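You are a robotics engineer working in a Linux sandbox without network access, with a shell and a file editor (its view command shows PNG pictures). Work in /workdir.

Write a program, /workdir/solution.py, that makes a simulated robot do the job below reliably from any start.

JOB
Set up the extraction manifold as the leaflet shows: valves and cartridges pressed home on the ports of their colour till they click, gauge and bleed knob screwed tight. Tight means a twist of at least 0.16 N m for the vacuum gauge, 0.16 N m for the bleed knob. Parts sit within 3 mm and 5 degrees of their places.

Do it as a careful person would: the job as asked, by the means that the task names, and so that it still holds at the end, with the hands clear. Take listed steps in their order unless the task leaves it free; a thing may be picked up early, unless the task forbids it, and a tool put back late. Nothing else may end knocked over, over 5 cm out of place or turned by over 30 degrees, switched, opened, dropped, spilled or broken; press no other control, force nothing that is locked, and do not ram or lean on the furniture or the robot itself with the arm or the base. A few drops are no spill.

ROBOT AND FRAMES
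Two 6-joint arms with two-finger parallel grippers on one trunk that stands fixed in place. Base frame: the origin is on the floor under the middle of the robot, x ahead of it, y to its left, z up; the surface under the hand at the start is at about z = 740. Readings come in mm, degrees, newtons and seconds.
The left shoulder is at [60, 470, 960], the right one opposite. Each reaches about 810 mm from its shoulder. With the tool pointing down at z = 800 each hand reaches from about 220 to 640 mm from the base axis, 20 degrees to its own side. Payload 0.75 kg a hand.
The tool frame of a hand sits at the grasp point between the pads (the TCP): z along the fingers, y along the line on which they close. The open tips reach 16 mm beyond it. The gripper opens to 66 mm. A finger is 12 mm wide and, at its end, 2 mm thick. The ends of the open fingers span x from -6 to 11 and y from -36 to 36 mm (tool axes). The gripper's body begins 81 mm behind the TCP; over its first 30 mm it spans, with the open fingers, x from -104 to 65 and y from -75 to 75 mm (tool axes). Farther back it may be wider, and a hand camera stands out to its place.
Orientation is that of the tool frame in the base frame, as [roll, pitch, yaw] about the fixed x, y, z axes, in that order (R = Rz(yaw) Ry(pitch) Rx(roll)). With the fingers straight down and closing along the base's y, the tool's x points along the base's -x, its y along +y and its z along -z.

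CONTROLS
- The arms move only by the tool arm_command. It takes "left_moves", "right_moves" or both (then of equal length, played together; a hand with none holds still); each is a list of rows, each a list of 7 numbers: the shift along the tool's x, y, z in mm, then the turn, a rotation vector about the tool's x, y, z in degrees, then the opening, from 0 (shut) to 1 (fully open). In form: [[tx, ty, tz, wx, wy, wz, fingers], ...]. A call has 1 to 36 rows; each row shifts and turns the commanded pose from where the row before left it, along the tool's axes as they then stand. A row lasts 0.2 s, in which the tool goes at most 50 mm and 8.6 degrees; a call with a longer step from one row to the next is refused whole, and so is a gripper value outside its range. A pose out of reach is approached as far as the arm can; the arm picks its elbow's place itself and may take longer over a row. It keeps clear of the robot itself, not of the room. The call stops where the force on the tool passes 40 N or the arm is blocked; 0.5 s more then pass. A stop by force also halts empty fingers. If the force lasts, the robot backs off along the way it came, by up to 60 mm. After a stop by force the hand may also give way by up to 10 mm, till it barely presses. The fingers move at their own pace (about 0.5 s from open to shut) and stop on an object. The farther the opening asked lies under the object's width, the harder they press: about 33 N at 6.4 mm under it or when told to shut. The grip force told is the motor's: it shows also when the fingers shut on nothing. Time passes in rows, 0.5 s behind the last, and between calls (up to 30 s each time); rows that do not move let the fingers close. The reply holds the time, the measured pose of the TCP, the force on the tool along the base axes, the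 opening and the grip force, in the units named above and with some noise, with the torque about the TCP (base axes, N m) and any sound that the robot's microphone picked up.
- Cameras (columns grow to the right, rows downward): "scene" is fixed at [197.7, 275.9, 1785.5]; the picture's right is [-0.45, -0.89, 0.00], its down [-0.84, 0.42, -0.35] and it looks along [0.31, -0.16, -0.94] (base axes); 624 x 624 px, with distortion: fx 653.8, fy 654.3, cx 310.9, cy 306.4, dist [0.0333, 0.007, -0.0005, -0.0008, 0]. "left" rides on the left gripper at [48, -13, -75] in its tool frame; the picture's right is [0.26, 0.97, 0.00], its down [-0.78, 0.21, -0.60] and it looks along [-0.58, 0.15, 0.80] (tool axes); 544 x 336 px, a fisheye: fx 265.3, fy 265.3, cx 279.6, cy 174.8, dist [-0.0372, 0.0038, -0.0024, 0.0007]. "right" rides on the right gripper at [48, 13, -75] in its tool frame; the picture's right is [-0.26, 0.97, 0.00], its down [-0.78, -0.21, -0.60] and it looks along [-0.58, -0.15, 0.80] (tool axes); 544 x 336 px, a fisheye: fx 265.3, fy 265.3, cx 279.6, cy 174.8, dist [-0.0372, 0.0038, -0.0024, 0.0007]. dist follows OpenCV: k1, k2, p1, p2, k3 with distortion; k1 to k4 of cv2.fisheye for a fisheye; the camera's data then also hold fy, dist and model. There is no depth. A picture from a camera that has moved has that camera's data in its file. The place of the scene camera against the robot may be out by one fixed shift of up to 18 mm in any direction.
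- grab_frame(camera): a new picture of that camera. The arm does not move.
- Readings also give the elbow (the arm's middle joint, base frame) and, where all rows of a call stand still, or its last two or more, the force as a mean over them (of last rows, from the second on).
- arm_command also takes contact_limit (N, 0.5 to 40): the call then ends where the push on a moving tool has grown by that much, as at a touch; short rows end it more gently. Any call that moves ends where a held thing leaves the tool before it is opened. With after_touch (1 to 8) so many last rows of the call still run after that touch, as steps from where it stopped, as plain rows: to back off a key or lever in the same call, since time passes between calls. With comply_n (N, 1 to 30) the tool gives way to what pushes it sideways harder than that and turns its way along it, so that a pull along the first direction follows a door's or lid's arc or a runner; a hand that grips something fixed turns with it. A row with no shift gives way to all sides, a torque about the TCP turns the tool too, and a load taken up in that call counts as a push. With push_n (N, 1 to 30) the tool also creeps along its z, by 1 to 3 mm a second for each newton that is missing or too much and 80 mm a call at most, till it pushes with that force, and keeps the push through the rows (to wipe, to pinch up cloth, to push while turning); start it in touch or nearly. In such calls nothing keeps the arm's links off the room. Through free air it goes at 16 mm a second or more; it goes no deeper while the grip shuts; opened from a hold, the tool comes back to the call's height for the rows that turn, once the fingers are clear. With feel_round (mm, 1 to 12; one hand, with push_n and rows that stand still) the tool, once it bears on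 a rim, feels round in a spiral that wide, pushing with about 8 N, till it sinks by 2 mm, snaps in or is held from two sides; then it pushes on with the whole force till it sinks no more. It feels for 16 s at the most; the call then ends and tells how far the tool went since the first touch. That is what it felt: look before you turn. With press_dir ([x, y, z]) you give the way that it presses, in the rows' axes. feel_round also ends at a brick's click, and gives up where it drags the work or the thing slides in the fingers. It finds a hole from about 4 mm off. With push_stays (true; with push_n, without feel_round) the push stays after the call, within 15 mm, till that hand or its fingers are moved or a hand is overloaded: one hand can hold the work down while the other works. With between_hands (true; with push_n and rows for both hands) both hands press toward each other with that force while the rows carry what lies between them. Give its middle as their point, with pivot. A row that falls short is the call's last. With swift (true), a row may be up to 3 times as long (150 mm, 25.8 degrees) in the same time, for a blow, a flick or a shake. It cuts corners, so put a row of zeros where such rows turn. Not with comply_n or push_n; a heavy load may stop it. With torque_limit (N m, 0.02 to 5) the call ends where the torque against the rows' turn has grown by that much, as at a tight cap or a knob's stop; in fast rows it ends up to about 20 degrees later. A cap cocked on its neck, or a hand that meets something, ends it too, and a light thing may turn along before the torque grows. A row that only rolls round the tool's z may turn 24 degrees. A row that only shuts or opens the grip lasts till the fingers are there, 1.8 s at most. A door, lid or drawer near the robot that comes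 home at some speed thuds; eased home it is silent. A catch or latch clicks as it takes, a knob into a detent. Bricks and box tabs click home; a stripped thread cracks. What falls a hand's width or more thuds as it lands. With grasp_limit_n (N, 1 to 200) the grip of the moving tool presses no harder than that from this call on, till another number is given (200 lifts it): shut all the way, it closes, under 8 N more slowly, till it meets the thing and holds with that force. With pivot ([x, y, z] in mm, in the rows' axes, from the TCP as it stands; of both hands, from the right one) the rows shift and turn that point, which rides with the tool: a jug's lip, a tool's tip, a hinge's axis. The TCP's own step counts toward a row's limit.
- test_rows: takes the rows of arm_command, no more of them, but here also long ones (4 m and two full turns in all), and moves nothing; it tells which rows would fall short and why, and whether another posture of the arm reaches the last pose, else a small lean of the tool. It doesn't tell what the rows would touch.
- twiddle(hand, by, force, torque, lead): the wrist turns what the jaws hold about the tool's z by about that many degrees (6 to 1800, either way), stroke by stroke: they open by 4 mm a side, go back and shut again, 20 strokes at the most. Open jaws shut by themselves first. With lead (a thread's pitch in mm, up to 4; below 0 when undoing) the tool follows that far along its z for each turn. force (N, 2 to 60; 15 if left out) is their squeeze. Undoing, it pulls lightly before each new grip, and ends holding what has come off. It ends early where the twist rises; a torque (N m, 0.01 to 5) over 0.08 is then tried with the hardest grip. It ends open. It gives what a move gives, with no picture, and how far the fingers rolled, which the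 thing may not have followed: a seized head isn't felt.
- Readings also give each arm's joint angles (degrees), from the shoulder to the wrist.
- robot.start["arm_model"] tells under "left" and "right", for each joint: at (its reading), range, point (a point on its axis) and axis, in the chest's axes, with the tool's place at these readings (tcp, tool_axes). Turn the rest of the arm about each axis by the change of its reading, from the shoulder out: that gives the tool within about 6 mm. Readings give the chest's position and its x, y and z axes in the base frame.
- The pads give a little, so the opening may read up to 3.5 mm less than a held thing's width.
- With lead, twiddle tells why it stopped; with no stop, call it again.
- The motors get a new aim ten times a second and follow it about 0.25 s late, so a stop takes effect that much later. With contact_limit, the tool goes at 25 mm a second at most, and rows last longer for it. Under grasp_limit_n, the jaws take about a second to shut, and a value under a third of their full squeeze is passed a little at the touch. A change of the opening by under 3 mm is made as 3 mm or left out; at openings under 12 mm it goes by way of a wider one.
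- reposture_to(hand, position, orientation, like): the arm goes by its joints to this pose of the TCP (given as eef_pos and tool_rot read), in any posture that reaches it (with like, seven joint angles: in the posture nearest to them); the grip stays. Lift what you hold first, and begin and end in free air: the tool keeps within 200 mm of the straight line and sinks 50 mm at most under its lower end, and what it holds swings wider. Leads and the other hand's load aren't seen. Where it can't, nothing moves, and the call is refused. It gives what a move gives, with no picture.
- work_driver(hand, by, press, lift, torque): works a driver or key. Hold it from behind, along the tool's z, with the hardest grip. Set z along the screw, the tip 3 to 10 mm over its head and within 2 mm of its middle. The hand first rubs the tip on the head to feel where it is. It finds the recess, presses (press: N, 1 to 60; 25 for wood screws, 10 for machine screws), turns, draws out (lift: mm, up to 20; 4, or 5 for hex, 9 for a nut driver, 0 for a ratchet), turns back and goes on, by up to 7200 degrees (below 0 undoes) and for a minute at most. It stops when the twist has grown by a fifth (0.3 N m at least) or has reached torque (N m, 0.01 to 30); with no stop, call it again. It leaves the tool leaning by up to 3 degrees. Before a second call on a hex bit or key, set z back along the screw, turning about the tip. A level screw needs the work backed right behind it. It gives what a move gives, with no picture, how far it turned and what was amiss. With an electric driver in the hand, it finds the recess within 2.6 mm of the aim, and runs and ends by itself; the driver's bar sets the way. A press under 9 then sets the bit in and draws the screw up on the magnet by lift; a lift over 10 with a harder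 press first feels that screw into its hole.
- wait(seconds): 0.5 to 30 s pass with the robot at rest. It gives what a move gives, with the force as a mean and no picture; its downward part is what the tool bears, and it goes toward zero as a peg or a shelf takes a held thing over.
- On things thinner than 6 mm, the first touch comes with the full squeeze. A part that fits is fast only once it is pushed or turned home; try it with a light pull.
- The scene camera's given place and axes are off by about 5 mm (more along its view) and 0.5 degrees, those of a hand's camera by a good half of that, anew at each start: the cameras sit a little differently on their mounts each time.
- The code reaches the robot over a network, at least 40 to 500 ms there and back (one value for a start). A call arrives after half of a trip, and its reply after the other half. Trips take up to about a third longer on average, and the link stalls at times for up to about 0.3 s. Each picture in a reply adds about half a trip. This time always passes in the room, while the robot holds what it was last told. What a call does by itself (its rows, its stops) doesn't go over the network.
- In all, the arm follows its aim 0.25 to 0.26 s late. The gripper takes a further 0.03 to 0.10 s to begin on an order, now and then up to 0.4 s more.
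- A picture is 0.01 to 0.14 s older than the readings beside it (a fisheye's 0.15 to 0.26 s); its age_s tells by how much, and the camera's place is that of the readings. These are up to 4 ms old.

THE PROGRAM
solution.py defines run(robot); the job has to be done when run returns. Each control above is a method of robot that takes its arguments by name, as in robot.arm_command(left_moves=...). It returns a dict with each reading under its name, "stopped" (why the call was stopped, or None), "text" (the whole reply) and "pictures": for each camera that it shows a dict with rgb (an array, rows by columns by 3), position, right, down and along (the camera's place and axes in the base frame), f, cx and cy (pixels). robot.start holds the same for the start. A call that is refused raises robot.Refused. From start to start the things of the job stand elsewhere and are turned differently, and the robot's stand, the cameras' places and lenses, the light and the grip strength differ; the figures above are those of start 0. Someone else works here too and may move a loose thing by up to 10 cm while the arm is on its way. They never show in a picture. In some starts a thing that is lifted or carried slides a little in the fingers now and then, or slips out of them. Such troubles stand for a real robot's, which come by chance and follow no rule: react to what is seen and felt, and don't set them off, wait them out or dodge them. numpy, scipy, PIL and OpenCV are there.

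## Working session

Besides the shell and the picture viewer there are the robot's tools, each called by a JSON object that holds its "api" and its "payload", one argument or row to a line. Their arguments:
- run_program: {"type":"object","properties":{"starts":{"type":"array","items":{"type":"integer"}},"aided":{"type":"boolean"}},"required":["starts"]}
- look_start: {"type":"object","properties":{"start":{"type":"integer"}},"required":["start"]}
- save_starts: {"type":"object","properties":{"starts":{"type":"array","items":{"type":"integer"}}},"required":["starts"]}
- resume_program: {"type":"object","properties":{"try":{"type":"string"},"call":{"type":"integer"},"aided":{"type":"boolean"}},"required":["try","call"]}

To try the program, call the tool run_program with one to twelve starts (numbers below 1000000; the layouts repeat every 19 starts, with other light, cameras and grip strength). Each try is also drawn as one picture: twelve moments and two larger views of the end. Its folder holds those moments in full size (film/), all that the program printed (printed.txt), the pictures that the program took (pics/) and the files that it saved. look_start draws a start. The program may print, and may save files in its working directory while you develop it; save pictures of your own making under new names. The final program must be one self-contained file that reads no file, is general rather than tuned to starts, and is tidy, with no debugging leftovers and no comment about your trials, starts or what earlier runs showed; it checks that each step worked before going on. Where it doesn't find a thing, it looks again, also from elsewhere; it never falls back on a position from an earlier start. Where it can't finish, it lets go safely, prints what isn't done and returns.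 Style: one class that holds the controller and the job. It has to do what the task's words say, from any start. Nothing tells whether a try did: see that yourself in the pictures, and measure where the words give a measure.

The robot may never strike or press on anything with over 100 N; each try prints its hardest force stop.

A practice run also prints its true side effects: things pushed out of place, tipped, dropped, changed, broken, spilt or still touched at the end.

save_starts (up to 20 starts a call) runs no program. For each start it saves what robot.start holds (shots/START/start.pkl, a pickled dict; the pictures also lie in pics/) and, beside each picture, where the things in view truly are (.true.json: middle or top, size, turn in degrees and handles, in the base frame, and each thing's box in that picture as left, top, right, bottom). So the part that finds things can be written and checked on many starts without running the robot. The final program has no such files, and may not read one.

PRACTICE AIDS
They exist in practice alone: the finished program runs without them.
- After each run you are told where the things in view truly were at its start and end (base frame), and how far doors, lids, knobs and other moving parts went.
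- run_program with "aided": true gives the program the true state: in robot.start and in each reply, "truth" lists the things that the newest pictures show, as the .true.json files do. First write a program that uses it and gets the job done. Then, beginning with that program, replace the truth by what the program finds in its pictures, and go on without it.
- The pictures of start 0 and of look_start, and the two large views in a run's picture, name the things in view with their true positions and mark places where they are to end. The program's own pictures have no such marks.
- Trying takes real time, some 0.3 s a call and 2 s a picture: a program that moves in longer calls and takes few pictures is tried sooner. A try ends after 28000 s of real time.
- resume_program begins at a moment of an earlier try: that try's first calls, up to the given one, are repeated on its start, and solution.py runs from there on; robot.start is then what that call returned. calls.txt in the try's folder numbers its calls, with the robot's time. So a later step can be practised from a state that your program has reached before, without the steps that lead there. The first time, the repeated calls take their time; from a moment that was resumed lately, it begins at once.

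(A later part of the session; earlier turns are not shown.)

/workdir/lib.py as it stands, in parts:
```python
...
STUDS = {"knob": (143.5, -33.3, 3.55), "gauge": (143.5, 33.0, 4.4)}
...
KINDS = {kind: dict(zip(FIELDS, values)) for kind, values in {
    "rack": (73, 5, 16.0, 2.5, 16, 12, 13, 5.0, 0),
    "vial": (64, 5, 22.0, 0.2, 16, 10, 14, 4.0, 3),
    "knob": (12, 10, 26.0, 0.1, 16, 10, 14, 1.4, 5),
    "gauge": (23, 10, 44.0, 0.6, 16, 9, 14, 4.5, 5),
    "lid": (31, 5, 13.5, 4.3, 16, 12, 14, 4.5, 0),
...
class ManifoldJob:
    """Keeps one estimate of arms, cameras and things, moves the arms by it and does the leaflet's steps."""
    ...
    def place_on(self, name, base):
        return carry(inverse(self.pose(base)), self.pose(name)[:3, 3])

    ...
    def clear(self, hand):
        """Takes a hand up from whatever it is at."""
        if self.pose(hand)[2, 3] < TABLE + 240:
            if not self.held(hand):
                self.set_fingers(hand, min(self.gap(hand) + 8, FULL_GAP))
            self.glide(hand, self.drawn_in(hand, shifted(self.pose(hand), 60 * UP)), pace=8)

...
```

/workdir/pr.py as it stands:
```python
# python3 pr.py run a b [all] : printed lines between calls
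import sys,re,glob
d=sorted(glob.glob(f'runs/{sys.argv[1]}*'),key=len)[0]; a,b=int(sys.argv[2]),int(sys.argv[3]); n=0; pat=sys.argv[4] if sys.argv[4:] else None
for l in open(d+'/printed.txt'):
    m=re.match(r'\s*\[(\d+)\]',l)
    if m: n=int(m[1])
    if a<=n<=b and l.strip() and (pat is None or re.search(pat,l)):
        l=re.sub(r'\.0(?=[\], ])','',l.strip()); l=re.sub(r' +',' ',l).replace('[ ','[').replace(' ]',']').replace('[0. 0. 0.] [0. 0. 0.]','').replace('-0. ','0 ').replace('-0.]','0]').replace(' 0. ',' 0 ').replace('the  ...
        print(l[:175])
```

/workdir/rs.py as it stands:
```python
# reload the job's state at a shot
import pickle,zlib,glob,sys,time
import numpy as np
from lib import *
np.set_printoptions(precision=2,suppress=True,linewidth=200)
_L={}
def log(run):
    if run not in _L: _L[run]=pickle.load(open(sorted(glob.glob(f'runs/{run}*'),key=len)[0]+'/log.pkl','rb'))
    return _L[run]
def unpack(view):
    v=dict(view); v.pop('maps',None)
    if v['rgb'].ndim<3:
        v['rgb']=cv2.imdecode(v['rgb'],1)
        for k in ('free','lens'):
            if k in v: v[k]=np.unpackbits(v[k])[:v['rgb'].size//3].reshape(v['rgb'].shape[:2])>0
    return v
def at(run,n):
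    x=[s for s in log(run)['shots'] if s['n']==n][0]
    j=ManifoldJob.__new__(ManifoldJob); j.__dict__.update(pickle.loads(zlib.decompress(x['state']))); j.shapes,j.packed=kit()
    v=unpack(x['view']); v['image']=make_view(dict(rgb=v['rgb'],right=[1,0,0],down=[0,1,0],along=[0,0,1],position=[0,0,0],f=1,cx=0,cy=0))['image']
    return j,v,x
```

```bash
cd /workdir && python3 - <<'E'
import rs
L=rs.log('037_start8')
for x in L['calls'][44][3]['truth']: print(x)
E
```

```text
{'name': 'vial rack', 'centre': [491.0, 376.0, 781.0], 'size': [196.0, 76.0, 82.0], 'yaw': -76.0, 'tilt': 0, 'foot_top_z': [740.0, 822.0]}
{'name': 'amber vial', 'centre': [605.0, 411.0, 782.0], 'size': [22.0, 22.0, 72.0], 'yaw': -94.0, 'tilt': 0, 'foot_top_z': [746.0, 818.0]}
{'name': 'amber vial', 'centre': [602.0, 365.0, 782.0], 'size': [22.0, 22.0, 72.0], 'yaw': -94.0, 'tilt': 0, 'foot_top_z': [746.0, 818.0]}
{'name': 'amber vial', 'centre': [599.0, 319.0, 782.0], 'size': [22.0, 22.0, 72.0], 'yaw': -94.0, 'tilt': 0, 'foot_top_z': [746.0, 818.0]}
{'name': 'amber vial', 'centre': [596.0, 273.0, 782.0], 'size': [22.0, 22.0, 72.0], 'yaw': -94.0, 'tilt': 0, 'foot_top_z': [746.0, 818.0]}
{'name': 'manifold lid', 'centre': [755.0, 334.0, 760.0], 'size': [222.0, 102.0, 40.0], 'yaw': -94.0, 'tilt': 0, 'foot_top_z': [740.0, 780.0]}
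{'name': 'flow valve', 'centre': [441.0, -300.0, 765.0], 'size': [17.0, 17.0, 31.0], 'yaw': -66.0, 'tilt': 0, 'foot_top_z': [749.0, 780.0]}
{'name': 'flow valve', 'centre': [403.0, -217.0, 764.0], 'size': [17.0, 17.0, 31.0], 'yaw': -66.0, 'tilt': 0, 'foot_top_z': [749.0, 780.0]}
{'name': 'flow valve', 'centre': [460.0, -342.0, 765.0], 'size': [17.0, 17.0, 31.0], 'yaw': -66.0, 'tilt': 0, 'foot_top_z': [749.0, 780.0]}
{'name': 'flow valve', 'centre': [422.0, -259.0, 764.0], 'size': [17.0, 17.0, 31.0], 'yaw': -66.0, 'tilt': 0, 'foot_top_z': [749.0, 780.0]}
{'name': 'extraction cartridge', 'centre': [467.0, -238.0, 786.0], 'size': [21.0, 21.0, 75.0], 'yaw': -66.0, 'tilt': 0, 'foot_top_z': [749.0, 824.0]}
{'name': 'extraction cartridge', 'centre': [505.0, -322.0, 787.0], 'size': [21.0, 21.0, 75.0], 'yaw': -66.0, 'tilt': 0, 'foot_top_z': [749.0, 824.0]}
{'name': 'extraction cartridge', 'centre': [448.0, -196.0, 786.0], 'size': [21.0, 21.0, 75.0], 'yaw': -66.0, 'tilt': 0, 'foot_top_z': [749.0, 824.0]}
{'name': 'extraction cartridge', 'centre': [486.0, -280.0, 786.0], 'size': [21.0, 21.0, 75.0], 'yaw': -66.0, 'tilt': 0, 'foot_top_z': [749.0, 824.0]}
{'name': 'vacuum gauge', 'centre': [598.0, -237.0, 757.0], 'size': [44.0, 44.0, 33.0], 'yaw': -98.0, 'tilt': 0, 'foot_top_z': [740.0, 773.0]}
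{'name': 'bleed knob', 'centre': [502.0, -73.0, 810.0], 'size': [26.0, 26.0, 19.0], 'yaw': -54.0, 'tilt': 2, 'foot_top_z': [800.0, 820.0]}
```

```bash
cd /workdir && cat > t58.py <<'E'
import rs,glob,sys,numpy as np,pickle,zlib
from lib import *
np.set_printoptions(precision=1,suppress=True,linewidth=200)
name=sys.argv[1]
for d in sorted(glob.glob('runs/03[2-9]_start*')+glob.glob('runs/0[4-9]*_start*')):
    run=d.split('/')[1]
    if run[:3]<sys.argv[2]: continue
    try: L=rs.log(run)
    except Exception as e: continue
    C=[c for c in L['calls'] if c[1]=='arm_command']
    prev=None; hist=[]
    for i,(n,k,kw,r) in enumerate(C):
        t=[x for x in r.get('truth',[]) if name in x['name']]
        if not t: continue
        t=t[0]; g=r['right_finger_gap']; w=KINDS[name]['width']
        hist.append((t['foot_top_z'][0],r['right_eef_pos'][2]))
        if prev and prev[0]<w and prev[0]>w-4 and g>w+2 and prev[1]['foot_top_z'][0]>785:
            s=[x for x in L['shots'] if x['n']<n][-1]
            j=ManifoldJob.__new__(ManifoldJob); j.__dict__.update(pickle.loads(zlib.decompress(s['state'])))
            print(run,n,'before',np.array(prev[1]['centre']),prev[1]['foot_top_z'][0],prev[1]['tilt'],'after',np.array(t['centre']),t['foot_top_z'][0],t['tilt'],'est',j.place_on(name,'tank')-[*STUDS[name][:2],60],'z',[a for a,b in hist[-7:-1]],np.array([b for a,b in hist[-7:-1]])); break
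        prev=(g,t,r['right_contact_force'])
    rs._L.clear()
E
python3 t58.py knob 032; python3 t58.py gauge 032
```

```text
032_start0 321 before [501. -74. 807.] 798.0 0 after [501. -74. 807.] 798.0 0 est [ 0.3 -0.7 -3.9] z [800.0, 799.0, 799.0, 799.0, 798.0, 798.0] [819.8 819.6 819.6 819.5 817.6 817.5]
033_start1 47 before [501. -74. 807.] 798.0 0 after [501. -74. 807.] 798.0 0 est [ 0.2 -0.4 -4.4] z [802.0, 802.0, 801.0, 801.0, 798.0, 798.0] [821.7 821.9 820.8 820.7 817.2 817.3]
035_start1 262 before [501. -74. 807.] 798.0 0 after [501. -74. 807.] 798.0 0 est [ 0.8 -1.5 -3.6] z [802.0, 802.0, 801.0, 801.0, 798.0, 798.0] [820.1 819.9 819.5 819.2 815.5 815.4]
035_start10 490 before [504. -72. 807.] 798.0 0 after [504. -72. 807.] 798.0 0 est [-0.7 -0.4 -5. ] z [808.0, 803.0, 804.0, 801.0, 798.0, 798.0] [830.5 826.1 826.6 823.6 819.9 820.1]
035_start11 244 before [501. -74. 809.] 799.0 1 after [501. -74. 807.] 798.0 0 est [ 0.5 -0.8 -2.7] z [815.0, 807.0, 804.0, 802.0, 799.0, 799.0] [835.4 827.1 824.6 822.4 819.5 819.5]
035_start12 257 before [501. -74. 809.] 799.0 1 after [501. -74. 807.] 798.0 0 est [-0.6 -0.1 -1.7] z [806.0, 805.0, 803.0, 802.0, 800.0, 799.0] [827.9 827.  825.2 823.6 821.6 821.3]
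035_start2 328 before [501. -74. 807.] 798.0 0 after [501. -74. 807.] 798.0 0 est [ 0.4 -0.8 -4. ] z [804.0, 804.0, 803.0, 801.0, 798.0, 798.0] [826.6 826.9 826.2 823.7 820.3 820.4]
035_start3 347 before [502. -73. 810.] 801.0 0 after [501. -74. 807.] 798.0 0 est [-0.6  0.7 -2. ] z [807.0, 805.0, 803.0, 800.0, 800.0, 801.0] [829.4 827.9 826.3 823.2 822.8 823.6]
035_start4 240 before [502. -72. 811.] 801.0 0 after [501. -74. 807.] 798.0 0 est [-0.8 -0.  -1.6] z [815.0, 807.0, 803.0, 803.0, 800.0, 801.0] [835.7 828.1 824.  823.8 821.6 822.2]
035_start5 526 before [501. -74. 807.] 798.0 0 after [501. -74. 807.] 798.0 0 est [ 0.9 -0.3 -4.5] z [808.0, 800.0, 800.0, 800.0, 798.0, 798.0] [833.7 825.7 825.7 825.1 822.3 822.5]
035_start6 273 before [501. -74. 807.] 798.0 0 after [501. -74. 807.] 798.0 0 est [ 0.5 -1.2 -3.8] z [815.0, 805.0, 801.0, 801.0, 798.0, 798.0] [834.2 824.2 820.6 820.3 816.5 816.5]
035_start7 248 before [502. -74. 809.] 800.0 1 after [501. -74. 807.] 798.0 0 est [ 0.3 -0.  -2.1] z [814.0, 806.0, 803.0, 803.0, 800.0, 800.0] [834.8 826.6 823.9 823.7 820.7 820.4]
035_start8 243 before [501. -74. 807.] 798.0 0 after [501. -74. 807.] 798.0 0 est [-0.3  0.2 -4.4] z [798.0, 798.0, 798.0, 798.0, 798.0, 798.0] [823.9 823.9 823.8 823.8 823.6 823.9]
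035_start9 293 before [501. -74. 807.] 798.0 0 after [501. -74. 807.] 798.0 0 est [-0.3  0.4 -4.9] z [800.0, 800.0, 799.0, 799.0, 798.0, 798.0] [823.7 823.6 822.8 822.8 820.6 820.7]
036_start10 50 before [504. -72. 807.] 798.0 0 after [504. -72. 807.] 798.0 0 est [-0.  -0.4 -4.9] z [803.0, 801.0, 802.0, 802.0, 798.0, 798.0] [829.1 828.1 828.3 829.2 824.3 824.6]
036_start12 61 before [501. -74. 809.] 799.0 2 after [501. -74. 807.] 798.0 0 est [ 0.7 -1.1 -2.4] z [806.0, 801.0, 805.0, 804.0, 798.0, 799.0] [832.6 828.3 831.7 831.1 825.6 825.8]
036_start3 46 before [501. -74. 807.] 798.0 0 after [501. -74. 807.] 798.0 0 est [-0.2 -0.  -4.4] z [815.0, 807.0, 803.0, 801.0, 798.0, 798.0] [838.8 831.  827.3 824.9 821.3 821.4]
036_start8 45 before [501. -74. 807.] 798.0 0 after [501. -74. 807.] 798.0 0 est [-0.6 -0.  -4. ] z [814.0, 806.0, 803.0, 801.0, 798.0, 798.0] [839.1 830.8 828.3 825.6 822.4 822.7]
037_start11 53 before [501. -74. 807.] 798.0 0 after [501. -74. 807.] 798.0 0 est [ 0.5 -1.  -3.2] z [801.0, 802.0, 801.0, 801.0, 798.0, 798.0] [821.6 821.7 821.4 821.  817.6 817.5]
037_start12 46 before [501. -74. 809.] 799.0 1 after [501. -74. 807.] 798.0 0 est [ 0.9 -0.4 -2. ] z [807.0, 805.0, 805.0, 803.0, 799.0, 799.0] [828.7 827.3 826.2 824.5 821.2 821.1]
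037_start6 51 before [501. -74. 807.] 798.0 0 after [501. -74. 807.] 798.0 0 est [-0.2  0.1 -4.1] z [801.0, 801.0, 800.0, 800.0, 798.0, 798.0] [820.9 820.8 820.  820.  817.4 817.5]
037_start8 46 before [502. -73. 810.] 800.0 2 after [506. -60. 803.] 785.0 90 est [-0.9  0.  -1.4] z [805.0, 801.0, 800.0, 801.0, 800.0, 800.0] [833.2 828.6 828.1 828.3 827.3 827.6]
032_start0 396 before [567. -74. 810.] 793.0 0 after [567. -74. 810.] 793.0 0 est [ 1.1 -2.6 -7. ] z [800.0, 799.0, 799.0, 795.0, 793.0, 793.0] [831.1 830.3 830.2 826.1 824.  823.9]
033_start1 470 before [568. -75. 810.] 793.0 0 after [567. -75. 810.] 793.0 0 est [ 2.2 -2.7 -5.4] z [802.0, 802.0, 800.0, 800.0, 794.0, 793.0] [836.9 836.9 835.5 835.5 829.5 828.5]
035_start10 644 before [597. -60. 810.] 793.0 0 after [597. -60. 810.] 793.0 0 est [ 0.8 -2.1 -7.2] z [799.0, 799.0, 799.0, 799.0, 793.0, 793.0] [840.3 840.1 840.  840.  833.4 833.6]
035_start2 492 before [574. -72. 812.] 795.0 0 after [575. -71. 810.] 793.0 0 est [ 1.4 -2.6 -4.7] z [801.0, 801.0, 801.0, 797.0, 795.0, 795.0] [835.9 835.4 835.6 831.2 829.8 829.7]
035_start3 426 before [571. -73. 810.] 793.0 0 after [571. -73. 810.] 793.0 0 est [ 0.8 -1.  -7.3] z [804.0, 804.0, 803.0, 799.0, 793.0, 793.0] [839.6 839.8 839.2 834.6 828.6 828.7]
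035_start4 331 before [569. -73. 811.] 794.0 2 after [569. -73. 810.] 793.0 0 est [ 2.  -2.6 -5.8] z [801.0, 800.0, 800.0, 799.0, 794.0, 794.0] [833.8 832.9 832.9 832.  827.1 827.2]
035_start5 611 before [575. -71. 810.] 793.0 0 after [575. -72. 810.] 793.0 0 est [-0.1 -0.1 -7.5] z [797.0, 796.0, 795.0, 795.0, 793.0, 793.0] [836.8 835.6 835.4 835.2 832.2 833.1]
035_start6 355 before [568. -74. 810.] 793.0 0 after [568. -74. 810.] 793.0 0 est [ 1.4 -1.5 -7.2] z [806.0, 800.0, 799.0, 799.0, 793.0, 793.0] [838.8 832.5 832.  831.9 826.  826. ]
035_start7 324 before [567. -74. 811.] 794.0 1 after [567. -74. 810.] 793.0 0 est [ 0.6 -1.8 -5.7] z [802.0, 802.0, 799.0, 799.0, 794.0, 794.0] [833.1 832.5 830.2 830.3 825.3 825.1]
035_start9 374 before [569. -73. 810.] 793.0 0 after [570. -73. 810.] 793.0 0 est [ 0.9 -1.5 -7.6] z [800.0, 800.0, 800.0, 799.0, 793.0, 793.0] [837.  836.8 836.4 836.2 829.7 830.1]
036_start10 174 before [573. -71. 811.] 795.0 0 after [573. -71. 810.] 793.0 0 est [ 1.2 -2.2 -7.5] z [800.0, 800.0, 801.0, 796.0, 793.0, 795.0] [836.9 836.6 836.8 832.5 829.  830.7]
036_start12 189 before [572. -71. 811.] 792.0 4 after [572. -72. 810.] 793.0 0 est [ 0.7 -0.8 -6.2] z [802.0, 800.0, 800.0, 799.0, 792.0, 792.0] [838.7 837.4 836.5 836.4 830.8 830.8]
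036_start3 172 before [566. -74. 810.] 793.0 0 after [566. -74. 810.] 793.0 0 est [ 0.9 -1.3 -7. ] z [798.0, 798.0, 797.0, 797.0, 793.0, 793.0] [834.9 834.8 834.6 834.4 830.2 830.3]
036_start8 192 before [568. -73. 810.] 793.0 0 after [568. -73. 810.] 793.0 0 est [ 1.3 -2.3 -7.3] z [803.0, 803.0, 800.0, 800.0, 794.0, 793.0] [839.9 841.  837.3 837.  830.8 830.2]
037_start12 130 before [573. -74. 810.] 793.0 0 after [573. -74. 810.] 793.0 0 est [ 0.3 -1.  -7.1] z [800.0, 799.0, 799.0, 798.0, 793.0, 793.0] [834.8 833.3 833.1 832.6 826.9 827.2]
037_start6 127 before [568. -74. 810.] 793.0 0 after [568. -74. 810.] 793.0 0 est [ 1.1 -2.1 -6.8] z [800.0, 800.0, 800.0, 795.0, 793.0, 793.0] [834.9 834.5 834.3 830.4 827.7 827.7]
```

```bash
cd /workdir && python3 - <<'E'
import rs,numpy as np
for run,a,b in (('035_start1',260,345),('035_start8',241,290)):
    L=rs.log(run); last=None
    for n,k,kw,r in L['calls']:
        if a<=n<=b and k!='grab_frame':
            t=[(x['centre'],x['tilt'],x['yaw']) for x in r.get('truth',[]) if 'knob' in x['name']]
            if t and t[0][:2]!=last or r['stopped']: print(run,n,len(kw.get('right_moves',[])),r.get('right_eef_pos'),r.get('right_contact_force'),r.get('right_finger_gap'),t,(r['stopped'] or '')[:60])
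            if t: last=t[0][:2]
E
```

```text
035_start1 261 5 [503.1, -79.7, 815.4] [9.2, 8.7, 1.9] 24.7 [([501.0, -74.0, 807.0], 0, -88.0)] 
035_start1 272 30 [503.0, -82.5, 817.0] [-11.3, -11.8, 1.9] 25.7 [([501.0, -74.0, 806.0], 0, 17.0)] 
035_start1 276 30 [503.4, -82.6, 815.1] [-8.3, -8.8, 1.9] 25.2 [([501.0, -74.0, 805.0], 0, 121.0)] 
035_start1 280 30 [504.3, -82.0, 814.1] [-10.2, -10.0, 1.1] 25.7 [([501.0, -74.0, 804.0], 0, -135.0)] 
035_start1 285 30 [503.8, -82.4, 813.4] [-12.3, -11.0, 1.6] 25.4 [([501.0, -74.0, 803.0], 0, -120.0)] 
035_start1 288 30 [504.2, -82.1, 814.5] [-11.3, -10.2, 1.5] 25.2 [([501.0, -74.0, 802.0], 0, -14.0)] 
035_start1 292 30 [503.4, -82.6, 812.9] [-11.9, -11.8, 3.2] 25.4 [([501.0, -74.0, 801.0], 0, 80.0)] 
035_start1 296 30 [504.2, -82.8, 811.0] [-7.5, -8.7, 1.0] 25.0 [([501.0, -74.0, 800.0], 0, 170.0)] 
035_start1 297 30 [504.7, -82.5, 811.6] [-8.1, -10.0, 2.7] 25.2 [([502.0, -74.0, 800.0], 0, 83.0)] 
035_start1 317 30 [506.2, -82.6, 809.5] [-7.1, -8.1, 1.0] 25.2 [([503.0, -74.0, 800.0], 0, -88.0)] 
035_start1 331 30 [505.4, -82.5, 808.6] [-4.5, -4.4, 0.2] 33.1 [([503.0, -74.0, 800.0], 0, -88.0)] stopped in row 1 (right hand): the force on the tool passed 
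035_start1 334 30 [506.9, -83.3, 806.4] [-3.1, -4.6, 0.2] 32.9 [([503.0, -74.0, 800.0], 0, -88.0)] stopped in row 1 (right hand): the force on the tool passed 
035_start1 335 30 [507.2, -79.5, 807.5] [-2.0, -3.3, 0.0] 21.1 [([490.0, -76.0, 800.0], 0, -91.0)] 
035_start1 336 30 [505.9, -80.0, 807.9] [-3.6, -5.7, -0.7] 20.9 [([488.0, -77.0, 800.0], 0, -92.0)] 
035_start1 337 30 [505.2, -75.8, 814.6] [-0.5, -0.4, -0.2] 0.0 [([485.0, -82.0, 800.0], 0, -93.0)] stopped in row 27 (right hand): the held thing left the tool
035_start1 340 31 [508.4, -76.6, 815.8] [-2.4, -1.8, 2.7] 0.0 [([487.0, -82.0, 800.0], 0, -92.0)] 
035_start1 341 30 [496.3, -64.6, 815.1] [-4.1, -2.4, 0.1] 0.0 [([490.0, -83.0, 800.0], 0, -92.0)] stopped in row 23 (right hand): the held thing left the tool
035_start1 342 35 [504.0, -70.8, 814.8] [-1.5, -1.1, -0.5] 0.0 [([491.0, -85.0, 800.0], 0, -92.0)] stopped in row 30 (right hand): the held thing left the tool
035_start1 343 33 [504.9, -72.0, 814.5] [-1.6, -1.0, 0.1] 0.0 [([491.0, -86.0, 800.0], 0, -93.0)] stopped in row 28 (right hand): the held thing left the tool
035_start8 242 5 [500.1, -65.3, 823.9] [-4.1, -4.0, 1.3] 24.8 [([501.0, -74.0, 807.0], 0, -37.0)] 
035_start8 252 32 [494.9, -65.0, 822.9] [-9.7, -10.4, 4.1] 25.2 [([501.0, -74.0, 806.0], 0, 145.0)] 
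035_start8 257 32 [495.6, -64.9, 822.7] [-11.8, -11.5, 3.5] 25.2 [([501.0, -74.0, 805.0], 0, 145.0)] 
035_start8 261 32 [495.7, -64.4, 822.4] [-8.6, -11.7, 3.1] 25.2 [([501.0, -74.0, 804.0], 0, -126.0)] 
035_start8 264 32 [496.4, -64.0, 821.7] [-2.7, -8.2, 1.3] 25.2 [([501.0, -74.0, 803.0], 0, -36.0)] 
035_start8 268 32 [496.4, -64.3, 820.6] [-0.7, -4.6, 0.8] 25.2 [([501.0, -74.0, 802.0], 0, 55.0)] 
035_start8 273 32 [495.2, -64.2, 818.4] [-3.1, -9.7, 1.3] 25.5 [([501.0, -74.0, 801.0], 0, 77.0)] 
035_start8 276 32 [495.2, -63.3, 816.7] [-0.6, -6.2, -1.4] 25.2 [([498.0, -74.0, 801.0], 0, -94.0)] 
035_start8 277 32 [493.9, -63.3, 817.5] [-1.2, -7.9, -0.4] 25.2 [([497.0, -74.0, 800.0], 0, -177.0)] 
035_start8 279 32 [494.1, -63.1, 817.8] [-2.5, -8.3, 0.6] 24.8 [([498.0, -74.0, 800.0], 0, 9.0)] 
035_start8 281 32 [490.2, -64.4, 817.3] [-4.6, -10.0, 0.4] 25.2 [([496.0, -74.0, 800.0], 0, -41.0)] 
035_start8 282 32 [490.8, -60.7, 817.0] [1.6, -4.9, -1.4] 14.8 [([479.0, -77.0, 800.0], 0, -46.0)] 
035_start8 283 32 [482.2, -52.7, 818.1] [-2.7, -2.1, -0.7] 0.0 [([484.0, -78.0, 800.0], 0, -45.0)] stopped in row 24 (right hand): the held thing left the tool
035_start8 284 36 [490.3, -58.6, 821.6] [-3.2, -2.5, 0.2] 0.0 [([485.0, -82.0, 800.0], 0, -45.0)] stopped in row 32 (right hand): the held thing left the tool
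035_start8 287 35 [490.2, -58.5, 818.9] [-2.5, -0.9, -0.3] 0.0 [([487.0, -84.0, 800.0], 0, -44.0)] stopped in row 29 (right hand): the held thing left the tool
035_start8 288 36 [491.3, -59.5, 820.0] [-3.0, -3.0, -1.3] 0.0 [([487.0, -85.0, 800.0], 0, -45.0)] stopped in row 30 (right hand): the held thing left the tool
035_start8 289 35 [488.1, -57.3, 817.9] [-5.2, -3.0, -0.2] 0.0 [([490.0, -83.0, 800.0], 0, -45.0)] stopped in row 27 (right hand): the held thing left the tool
035_start8 290 36 [491.6, -60.2, 818.9] [-4.8, -3.3, 0.1] 0.0 [([489.0, -86.0, 800.0], 0, -45.0)] stopped in row 31 (right hand): the held thing left the tool
```

```bash
cd /workdir && ls runs/035_start10 runs/035_start10/film | head -40; ls runs/035_start10/*.txt; grep -v "^ \|^plan\|^push\|^knob\|^gauge\|^$" runs/035_start10/printed.txt | tail -8 | cut -c1-300
```

```text
runs/035_start10:
calls.txt
film
film.png
log.pkl
pics
printed.txt
solution.py
state_128.txt
state_13.txt
state_167.txt
state_452.txt
state_55.txt
state_604.txt
state_703.txt
state_748.txt
state_89.txt
state_986.txt

runs/035_start10/film:
00_0s.png
01_76s.png
02_127s.png
03_207s.png
04_325s.png
05_500s.png
06_775s.png
07_967s.png
08_1202s.png
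09_1483s.png
10_1833s.png
11_2176s.png
runs/035_start10/calls.txt
runs/035_start10/printed.txt
runs/035_start10/state_128.txt
runs/035_start10/state_13.txt
runs/035_start10/state_167.txt
runs/035_start10/state_452.txt
runs/035_start10/state_55.txt
runs/035_start10/state_604.txt
runs/035_start10/state_703.txt
runs/035_start10/state_748.txt
runs/035_start10/state_89.txt
runs/035_start10/state_986.txt
== MARK lid onto the tank call 748 t=1757.0
Trouble: the yellow valve did not click.
Trouble: the yellow valve did not click.
Trouble: the yellow valve did not click.
Trouble: the yellow valve did not click.
Traceback (most recent call last):
<run_path>.Trouble: the yellow valve did not click
== MARK end call 986 t=2175.8
```

View /workdir/runs/035_start10/film.png

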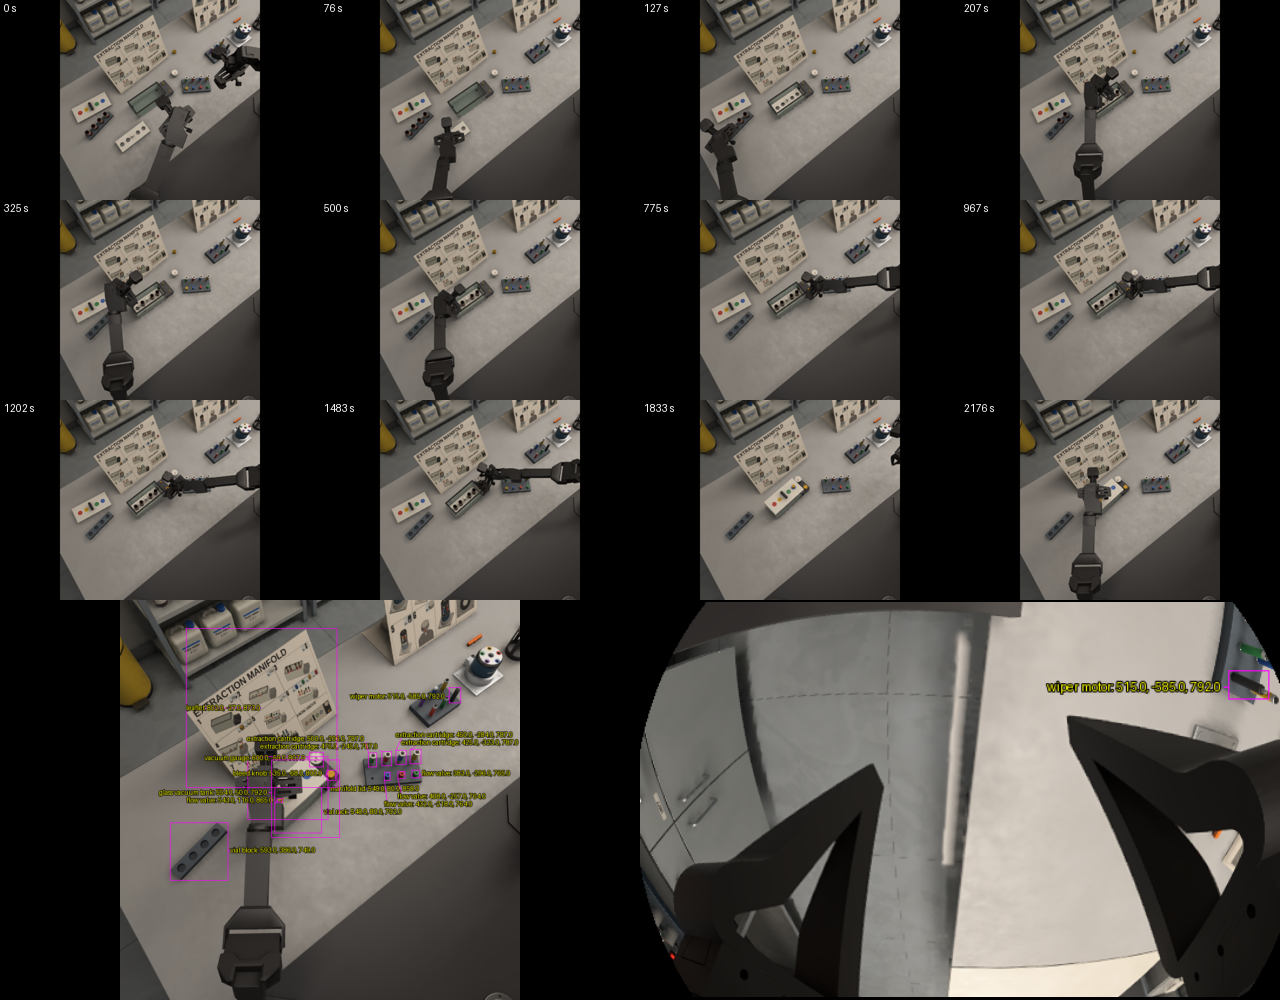

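```bash
cd /workdir && python3 - <<'E'
import rs,numpy as np
for run,a,b in (('037_start12',74,92),('037_start11',80,92),('037_start6',78,90),('037_start12',150,165)):
    L=rs.log(run); print(run)
    for n,k,kw,r in L['calls']:
        if a<=n<=b and k!='grab_frame':
            t=[(x['centre'],x['yaw']) for x in r.get('truth',[]) if ('knob' if a<100 else 'gauge') in x['name']]
            print(n,kw.get('grasp_limit_n'),len(kw.get('right_moves',[])),r.get('right_eef_pos'),r['right_tool_rot'],r.get('right_contact_force'),r['right_wrist_torque'],r.get('right_finger_gap'),r['right_grasp_force'],t,(r['stopped'] or '')[:60])
E
```

```text
037_start12
74 12 32 [497.9, -73.8, 813.8] [177.5, 27.6, -164.3] [-14.4, -10.3, 2.7] [0.34, 0.05, 0.07] 25.2 9.2 [([502.0, -74.0, 801.0], -149.0)] 
75 12 32 [497.8, -73.9, 814.2] [177.4, 27.8, -164.7] [-13.0, -9.5, 0.3] [0.31, 0.02, 0.03] 25.2 10.1 [([502.0, -74.0, 800.0], 144.0)] 
76 12 32 [498.1, -73.6, 814.7] [177.1, 27.8, -164.6] [-16.2, -11.6, 3.6] [0.29, 0.05, 0.0] 25.2 9.6 [([502.0, -74.0, 800.0], 77.0)] 
77 12 32 [498.2, -73.5, 814.9] [177.5, 27.9, -164.6] [-16.5, -11.6, 2.7] [0.35, 0.06, 0.06] 25.2 9.5 [([502.0, -74.0, 800.0], 9.0)] 
79 12 32 [499.2, -73.7, 815.4] [177.2, 28.4, -164.6] [-16.9, -10.6, 4.0] [0.2, 0.11, 0.07] 25.5 9.7 [([502.0, -74.0, 800.0], -58.0)] 
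80 12 32 [500.6, -73.2, 814.0] [177.4, 28.4, -163.9] [-13.4, -8.3, 2.4] [0.24, 0.03, 0.16] 25.5 10.5 [([502.0, -74.0, 800.0], -74.0)] 
81 12 32 [499.0, -73.9, 812.0] [177.7, 27.9, -164.0] [-13.2, -7.8, -0.3] [0.28, 0.05, 0.2] 25.5 9.8 [([503.0, -74.0, 800.0], -74.0)] 
82 12 32 [498.9, -74.1, 813.0] [177.1, 27.8, -164.1] [-13.6, -8.3, -0.3] [0.26, 0.03, 0.18] 25.5 10.0 [([503.0, -74.0, 800.0], -74.0)] 
84 200 18 [501.1, -73.9, 816.0] [177.2, 28.5, -164.7] [-11.7, -7.0, 0.4] [0.33, 0.05, 0.19] 25.0 33.0 [([504.0, -75.0, 800.0], -85.0)] 
85 200 18 [500.5, -75.0, 815.6] [177.4, 28.0, -164.4] [-10.2, -7.3, 1.5] [0.33, 0.01, 0.16] 25.0 32.9 [([505.0, -75.0, 800.0], -85.0)] 
86 200 18 [501.7, -74.9, 815.4] [177.3, 28.1, -164.8] [-12.7, -9.0, 0.8] [0.32, 0.04, 0.22] 25.0 33.0 [([506.0, -75.0, 800.0], -85.0)] 
87 200 18 [501.3, -75.8, 814.7] [177.5, 28.2, -164.9] [-10.5, -8.7, 2.2] [0.29, 0.1, 0.25] 25.0 32.6 [([506.0, -76.0, 800.0], -84.0)] 
89 200 18 [504.7, -75.1, 814.1] [177.4, 28.0, -164.4] [-10.7, -7.2, 2.1] [0.46, 0.07, 0.25] 25.0 33.1 [([507.0, -76.0, 800.0], -84.0)] 
90 None 1 [507.8, -78.0, 814.3] [177.5, 28.0, -165.1] [-9.1, -9.1, 1.3] [0.17, -0.02, 0.05] 33.0 0.6 [([507.0, -76.0, 800.0], -84.0)] 
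91 None 12 [511.9, -83.2, 856.1] [177.7, 27.9, -165.5] [3.3, 2.9, -1.3] [-0.08, 0.16, -0.01] 33.0 0.1 [([507.0, -76.0, 800.0], -84.0)] 
92 None 9 [478.4, -91.9, 913.5] [177.7, 28.0, -165.6] [3.2, 2.8, -1.6] [0.03, 0.04, -0.02] 66.0 0.2 [([507.0, -76.0, 800.0], -84.0)] 
037_start11
81 12 32 [497.6, -72.7, 812.9] [-177.0, 31.8, -155.3] [-12.3, -12.0, 5.6] [0.26, 0.03, 0.08] 25.3 9.9 [([501.0, -74.0, 801.0], 166.0)] 
82 12 32 [497.5, -72.7, 812.4] [-176.8, 31.8, -155.4] [-11.9, -9.3, 4.0] [0.06, 0.1, 0.01] 25.3 9.2 [([501.0, -74.0, 800.0], 77.0)] 
83 12 32 [497.6, -72.8, 813.3] [-177.0, 32.0, -155.4] [-13.8, -11.8, 4.3] [0.25, 0.0, 0.08] 25.3 10.0 [([501.0, -74.0, 800.0], -14.0)] 
84 12 32 [498.1, -72.6, 813.4] [-176.9, 31.9, -155.4] [-11.3, -7.4, 5.6] [0.03, 0.16, 0.02] 25.3 9.8 [([501.0, -74.0, 800.0], -103.0)] 
86 200 18 [500.3, -72.4, 812.0] [-177.0, 32.6, -155.1] [-7.4, -8.4, 1.3] [0.47, 0.04, 0.24] 25.1 32.7 [([502.0, -74.0, 800.0], -141.0)] 
87 200 18 [499.7, -72.7, 812.3] [-176.8, 32.4, -154.6] [-9.2, -8.6, 3.4] [0.24, -0.01, 0.34] 25.1 32.9 [([502.0, -75.0, 800.0], -158.0)] 
88 200 18 [499.9, -72.9, 812.8] [-176.8, 32.3, -154.9] [-5.7, -5.2, 2.5] [0.15, 0.04, 0.3] 25.1 33.0 [([503.0, -75.0, 800.0], -158.0)] 
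89 200 18 [500.1, -73.2, 812.7] [-177.0, 32.3, -155.0] [-7.1, -8.6, 2.1] [0.27, -0.03, 0.31] 25.1 33.4 [([503.0, -75.0, 800.0], -158.0)] 
90 None 1 [500.1, -73.9, 812.9] [-177.3, 32.2, -156.0] [-7.3, -7.7, 1.4] [0.17, -0.06, 0.12] 32.9 0.1 [([503.0, -75.0, 800.0], -158.0)] 
91 None 12 [501.7, -76.9, 856.7] [-177.3, 32.0, -156.6] [4.0, 3.6, -0.7] [-0.11, 0.16, -0.02] 32.9 0.1 [([503.0, -75.0, 800.0], -158.0)] 
92 None 9 [463.2, -87.9, 912.5] [-177.7, 32.2, -156.8] [5.1, 5.7, 1.0] [-0.2, 0.18, -0.18] 66.0 0.1 [([503.0, -75.0, 800.0], -158.0)] 
037_start6
79 12 32 [499.7, -75.2, 811.8] [-177.3, 31.7, -156.5] [-10.6, -11.6, 3.6] [0.28, 0.03, 0.08] 25.4 10.2 [([501.0, -74.0, 801.0], -149.0)] 
80 12 32 [500.1, -74.7, 810.9] [-176.9, 31.5, -156.6] [-11.0, -11.6, 3.2] [0.3, -0.02, 0.12] 25.4 10.3 [([501.0, -74.0, 800.0], 120.0)] 
81 12 32 [499.6, -75.2, 812.1] [-177.3, 31.9, -156.4] [-12.1, -12.1, 4.9] [0.23, -0.01, 0.1] 25.4 9.7 [([501.0, -74.0, 800.0], 31.0)] 
82 12 32 [501.4, -74.3, 812.2] [-177.2, 32.1, -156.3] [-5.4, -7.0, 1.5] [0.25, -0.01, 0.14] 25.5 10.0 [([501.0, -74.0, 800.0], -40.0)] 
84 200 18 [501.4, -74.2, 811.5] [-176.6, 32.0, -155.0] [-6.3, -10.0, 2.2] [0.35, -0.06, 0.48] 25.0 32.9 [([501.0, -74.0, 800.0], -56.0)] 
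85 200 18 [500.8, -75.0, 810.4] [-176.6, 31.5, -155.3] [-7.8, -9.1, 1.4] [0.37, -0.03, 0.54] 25.0 33.0 [([502.0, -74.0, 800.0], -56.0)] 
86 200 18 [501.1, -75.1, 810.8] [-176.5, 31.9, -155.6] [-7.6, -11.7, 2.1] [0.31, -0.07, 0.49] 25.1 32.8 [([502.0, -74.0, 800.0], -56.0)] 
87 None 1 [501.5, -75.4, 811.2] [-176.4, 32.0, -155.7] [2.5, 1.7, 0.7] [-0.11, 0.08, -0.08] 33.0 0.1 [([502.0, -74.0, 800.0], -56.0)] 
88 None 12 [501.1, -76.0, 852.8] [-176.9, 31.5, -156.8] [-0.8, 0.0, -1.8] [0.05, 0.02, -0.01] 33.0 0.1 [([502.0, -74.0, 800.0], -56.0)] 
89 None 9 [463.2, -88.8, 909.7] [-176.8, 31.7, -156.8] [4.2, 3.9, -0.9] [-0.04, 0.11, -0.08] 66.0 0.0 [([502.0, -74.0, 800.0], -56.0)] 
037_start12
150 12 20 [569.1, -76.2, 826.3] [176.4, 40.1, -150.3] [5.7, 4.1, -3.7] [0.24, 0.17, -0.01] 43.2 10.2 [([573.0, -74.0, 807.0], -141.0)] 
151 12 20 [569.3, -76.5, 827.0] [176.7, 40.2, -150.0] [5.0, 4.8, -1.9] [0.1, 0.22, 0.02] 43.2 9.6 [([573.0, -74.0, 807.0], 167.0)] 
153 25 18 [569.9, -76.1, 826.1] [176.7, 40.0, -150.0] [6.1, 5.5, 0.7] [-0.05, 0.49, 0.0] 43.0 22.5 [([573.0, -74.0, 807.0], 126.0)] 
154 25 18 [570.2, -76.0, 826.5] [176.2, 40.4, -150.6] [2.8, 2.7, -4.3] [0.37, 0.05, 0.06] 42.8 22.3 [([573.0, -74.0, 807.0], 85.0)] 
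155 25 18 [569.8, -76.2, 826.6] [176.7, 40.2, -150.3] [4.1, 3.1, -0.2] [-0.13, 0.37, 0.05] 42.5 21.7 [([573.0, -74.0, 807.0], 45.0)] 
156 25 18 [569.6, -76.4, 826.3] [176.6, 40.3, -150.1] [8.0, 6.3, 0.0] [-0.13, 0.38, -0.02] 42.5 22.6 [([573.0, -74.0, 807.0], 4.0)] 
158 25 18 [569.5, -76.2, 825.5] [176.7, 40.2, -149.9] [9.3, 6.3, -2.4] [-0.11, 0.31, -0.02] 43.0 22.6 [([573.0, -74.0, 807.0], -36.0)] 
159 25 18 [569.0, -76.5, 825.9] [176.6, 40.2, -150.4] [5.7, 3.1, -0.5] [0.15, 0.31, 0.12] 43.0 21.9 [([573.0, -74.0, 807.0], -76.0)] 
160 25 18 [570.3, -75.7, 825.8] [176.9, 40.5, -149.6] [12.1, 8.9, -3.3] [0.08, 0.39, 0.32] 43.0 22.9 [([573.0, -74.0, 807.0], -95.0)] 
161 25 18 [570.2, -75.6, 825.8] [176.9, 40.8, -149.9] [14.9, 10.0, -2.4] [0.12, 0.37, 0.38] 43.0 23.9 [([573.0, -74.0, 807.0], -95.0)] 
162 None 1 [568.6, -75.8, 824.6] [176.3, 40.3, -150.5] [7.0, 4.8, -3.4] [0.07, -0.19, 0.04] 50.8 0.0 [([573.0, -74.0, 807.0], -95.0)] 
163 None 12 [566.5, -77.1, 864.0] [176.1, 39.6, -150.9] [1.6, 1.3, -1.8] [-0.19, 0.09, 0.0] 50.8 0.0 [([573.0, -74.0, 807.0], -95.0)] 
164 None 9 [521.9, -105.5, 924.0] [176.1, 40.2, -150.6] [4.1, 3.9, -1.1] [-0.13, 0.06, 0.0] 65.8 0.0 [([573.0, -74.0, 807.0], -95.0)] 
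```

```bash
cd /workdir && for s in 6 12; do echo == $s; python3 pr.py 037_start$s 200 400 "^push|heard|MARK|Trouble|FAIL" | cut -c1-150; done
```

```text
== 6
[202] left tank: FAIL None None 
== MARK lid onto the tank call 202 t=618.7
push 11 [1.9, -1.9, 11.4] [-0.2 -0.2 -5.3] [-0.3 0.2 0.]
[278] t=770.8 stopped=None ['heard: snap']
push 14 [2.6, -4.1, 15.4] [-0.7 -1. -8.8] [-0.2 0.1 0.]
== MARK yellow valve pressed home call 282 t=780.0
push 11 [5.4, -3.7, 12.4] [0.4 -0.2 -3.4] [-0.5 0 0.]
push 14 [3.3, -1.4, 13.6] [0.3 -1. -4.7] [-0.6 0 0.]
push 17 [2.1, -0.4, 17.7] [0.3 -1.5 -5.7] [-0.4 0 0.]
push 20 [4.2, -3.4, 19.5] [0.3 -1.6 -6.4] [-0.1 -0.1 0.]
push 23 [6.1, -6.5, 21.5] [-0.2 -1.6 -7.8] [0.2 -0.3 0.]
[362] t=937.3 stopped=None ['heard: snap']
push 26 [-1.4, 0.6, 24.1] [-0.1 -1.9 -8.7] [0.7 -0.6 0.]
== MARK red valve pressed home call 366 t=946.2
== MARK end call 368 t=955.1
== 12
[208] left tank: FAIL None None 
== MARK lid onto the tank call 208 t=628.8
push 11 [2.4, -1, 13.9] [0.9 -1. -3.] [0.7 0.9 0.]
push 14 [2.9, -1.8, 15.4] [0.7 -1.1 -3.3] [1.4 1.7 0.]
push 17 [1.5, -3.2, 17.9] [0.4 -1. -3.5] [1.9 2. 0.]
push 20 [0.5, -2.3, 20.4] [0.2 -1. -4.3] [2. 2. 0.]
[287] t=779 stopped=None ['heard: snap']
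push 23 [2.7, -4.2, 20.4] [0.3 -1.3 -8.2] [2. 2. 0.]
== MARK yellow valve pressed home call 291 t=787.5
[321] right lid: FAIL 0.14/17/s0 0.57/71/s6  true [538, 69, 858] yaw -89 tilt 0 z [838, 878] e-t [1.8 -2.5 0.]
push 11 [0.2, -1.7, 13.2] [0.4 -0.9 -1.8] [0.6 0.7 0.]
push 14 [0.1, -1.9, 15.2] [0. -1. -2.8] [1.2 1.1 0.]
push 17 [-0.6, -1.9, 16.1] [-0.1 -1.1 -3.3] [1.9 1.5 0.]
push 20 [-0.6, -0.8, 22.2] [0.1 -0.8 -3.5] [2. 2. 0.]
push 23 [-1.8, -1.8, 22.3] [0. -1.2 -4.3] [2. 2. 0.]
push 26 [1, -1.8, 26.9] [0.1 -1.1 -4.4] [2. 2. 0.]
[373] t=938.8 stopped=None ['heard: snap']
push 29 [2.3, -0.2, 29.4] [-0.6 -1.4 -7.8] [2. 2. 0.]
== MARK red valve pressed home call 377 t=947.2
== MARK end call 379 t=955.8
```

```bash
cd /workdir && for s in 6 11 12; do echo == $s; python3 pr.py 037_start$s 45 165 "right (knob|gauge)" | cut -c1-62 | tr '\n' ';' | sed 's/right //g; s/ true[^;]*//g; s/\] \[[^;]*//g'; echo; done
```

```text
== 6
[49] knob: ok 0.57/16/s0 1.00/27/s0 [-0.3 -0.2 -0.3;[53] knob: ok 0.84/41/s0 0.84/41/s0 [-0.2 -0.1 -0.7;[58] knob: ok 0.86/25/s0 0.86/25/s0 [0. -0.2 0.;[63] knob: ok 0.87/26/s2 0.81/25/s1 [-0.1 0 -1.;[68] knob: ok 0.87/26/s2 0.83/25/s1 [-0.1 0 -1.2;[73] knob: ok 0.83/25/s1 0.87/27/s1 [0 0 -1.;[78] knob: ok 0.65/20/s6 0.90/28/s5 [-2. -0.2 -1.4;[83] knob: ok 0.97/31/s2 0.97/31/s1 [0 0 -1.2;[98] gauge: ok 0.98/86/s1 [1.1 -1.1 0.;[100] gauge: ok 0.97/84/s1 0.98/85/s0 [-0.1 -0.5 -0.2;[102] gauge: ok 0.95/80/s0 0.95/80/s0 [-0.1 0 0;[104] gauge: ok 0.78/63/s4 0.81/65/s1 [-0.3 -0.3 -0.5;[109] gauge: ok 0.58/39/s7 0.79/53/s1 [0.4 0.5 1.5;[111] gauge: ok 0.88/59/s0 0.87/58/s0 [0. 0.2 0;[113] gauge: ok 0.94/63/s0 0.97/65/s0 [0. 0 0;[115] gauge: ok 0.93/62/s0 0.97/65/s0 [0. 0 0;[117] gauge: ok 0.90/60/s0 0.93/62/s0 [0 0 0.;[125] gauge: ok 0.91/61/s0 0.91/61/s0 [0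 0 0;[129] gauge: ok 0.85/70/s4 0.80/66/s2 [0.8 -0.6 -1.2;[134] gauge: ok 0.70/46/s2 0.73/48/s1 [-0.4 0.3 -0.5;[139] gauge: ok 0.73/48/s1 0.71/47/s0 [-0.2 0.1 -0.6;[144] gauge: ok 0.76/50/s1 0.71/47/s0 [-0.1 0 -0.7;[149] gauge: ok 0.71/47/s1 0.73/48/s0 [-0.2 -0.1 -0.5;[154] gauge: ok 0.73/48/s1 0.76/50/s0 [-0.1 0 -0.6;
== 11
[51] knob: ok 1.00/28/s0 [-0.2 -0.2 0.1;[55] knob: ok 0.95/40/s1 0.95/40/s1 [0. 0 -1.2;[60] knob: ok 0.77/24/s0 0.77/24/s0 [-0.1 0.2 -0.4;[65] knob: ok 0.87/26/s1 0.90/27/s1 [-0.1 0 -0.9;[70] knob: ok 0.86/25/s3 0.86/24/s2 [-0.1 0.1 -1.4;[75] knob: ok 0.86/25/s2 0.83/25/s1 [-0.1 0 -1.2;[80] knob: ok 0.90/28/s2 0.94/29/s1 [-0.1 0 -1.2;[85] knob: ok 1.00/30/s2 [0 0.1 -1.2;[101] gauge: ok 0.97/84/s0 0.95/83/s0 [-0.6 -0.6 0.;[103] gauge: FAIL 0.06/5/s0 0.14/12/s0 ;[117] gauge: FAIL 0.12/5/s0 0.19/8/s0 ;[140] gauge: FAIL 0.28/15/s0 0.42/22/s3 ;[163] gauge: FAIL 0.24/10/s0 0.19/8/s1 ;
== 12
[48] knob: ok 0.86/38/s2 0.84/36/s1 [-0.2 -0.1 -2.1;[53] knob: ok 0.93/28/s2 0.93/27/s1 [-0.3 0.5 -1.2;[58] knob: ok 0.62/18/s2 0.93/28/s2 [-1.3 0.2 -0.7;[63] knob: ok 0.90/27/s2 0.90/27/s1 [-0.1 0.1 -1.1;[68] knob: ok 0.84/26/s3 0.93/28/s2 [-1. 0.1 -1.1;[73] knob: ok 0.93/28/s1 0.93/28/s1 [0.3 0.1 -1.2;[78] knob: ok 0.93/26/s1 0.89/25/s1 [0.2 0 -1.;[83] knob: ok 0.86/24/s0 0.89/25/s0 [0.3 0 0.;[88] knob: ok 0.86/25/s0 0.86/25/s0 [0.1 0 -0.6;[101] gauge: ok 0.92/83/s2 0.92/83/s1 [-1.6 -1.8 -0.4;[103] gauge: ok 0.92/80/s1 0.92/80/s0 [0 0.4 0.2;[105] gauge: ok 0.86/73/s2 0.86/73/s0 [-0.5 -0.2 -0.2;[107] gauge: FAIL 0.59/48/s1 0.60/49/s0 ;[110] gauge: ok 0.55/36/s3 0.77/50/s3 [1.9 -0.2 0.7;[112] gauge: ok 0.62/40/s0 0.74/48/s0 [0.3 0.5 0.3;[114] gauge: ok 0.63/41/s0 0.88/57/s1 [-1.1 -1. 0.;[116] gauge: ok 0.92/60/s0 0.94/61/s0 [0. 0 0.;[118] gauge: ok 0.92/60/s0 0.89/58/s0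 [0 0 0;[128] gauge: ok 0.89/58/s0 0.88/57/s0 [0. 0 0;[132] gauge: ok 0.75/58/s1 0.81/62/s1 [-0.1 -0.3 -0.3;[137] gauge: ok 0.73/49/s1 0.71/47/s0 [-0.4 0.2 -0.3;[142] gauge: ok 0.73/49/s1 0.70/47/s1 [-0.1 0.1 -0.9;[147] gauge: ok 0.75/50/s1 0.75/50/s0 [-0.3 0.1 -0.5;[152] gauge: ok 0.74/49/s0 0.74/49/s0 [0 0 -0.5;[157] gauge: ok 0.76/51/s1 0.76/51/s0 [-0.1 0 -0.5;
```

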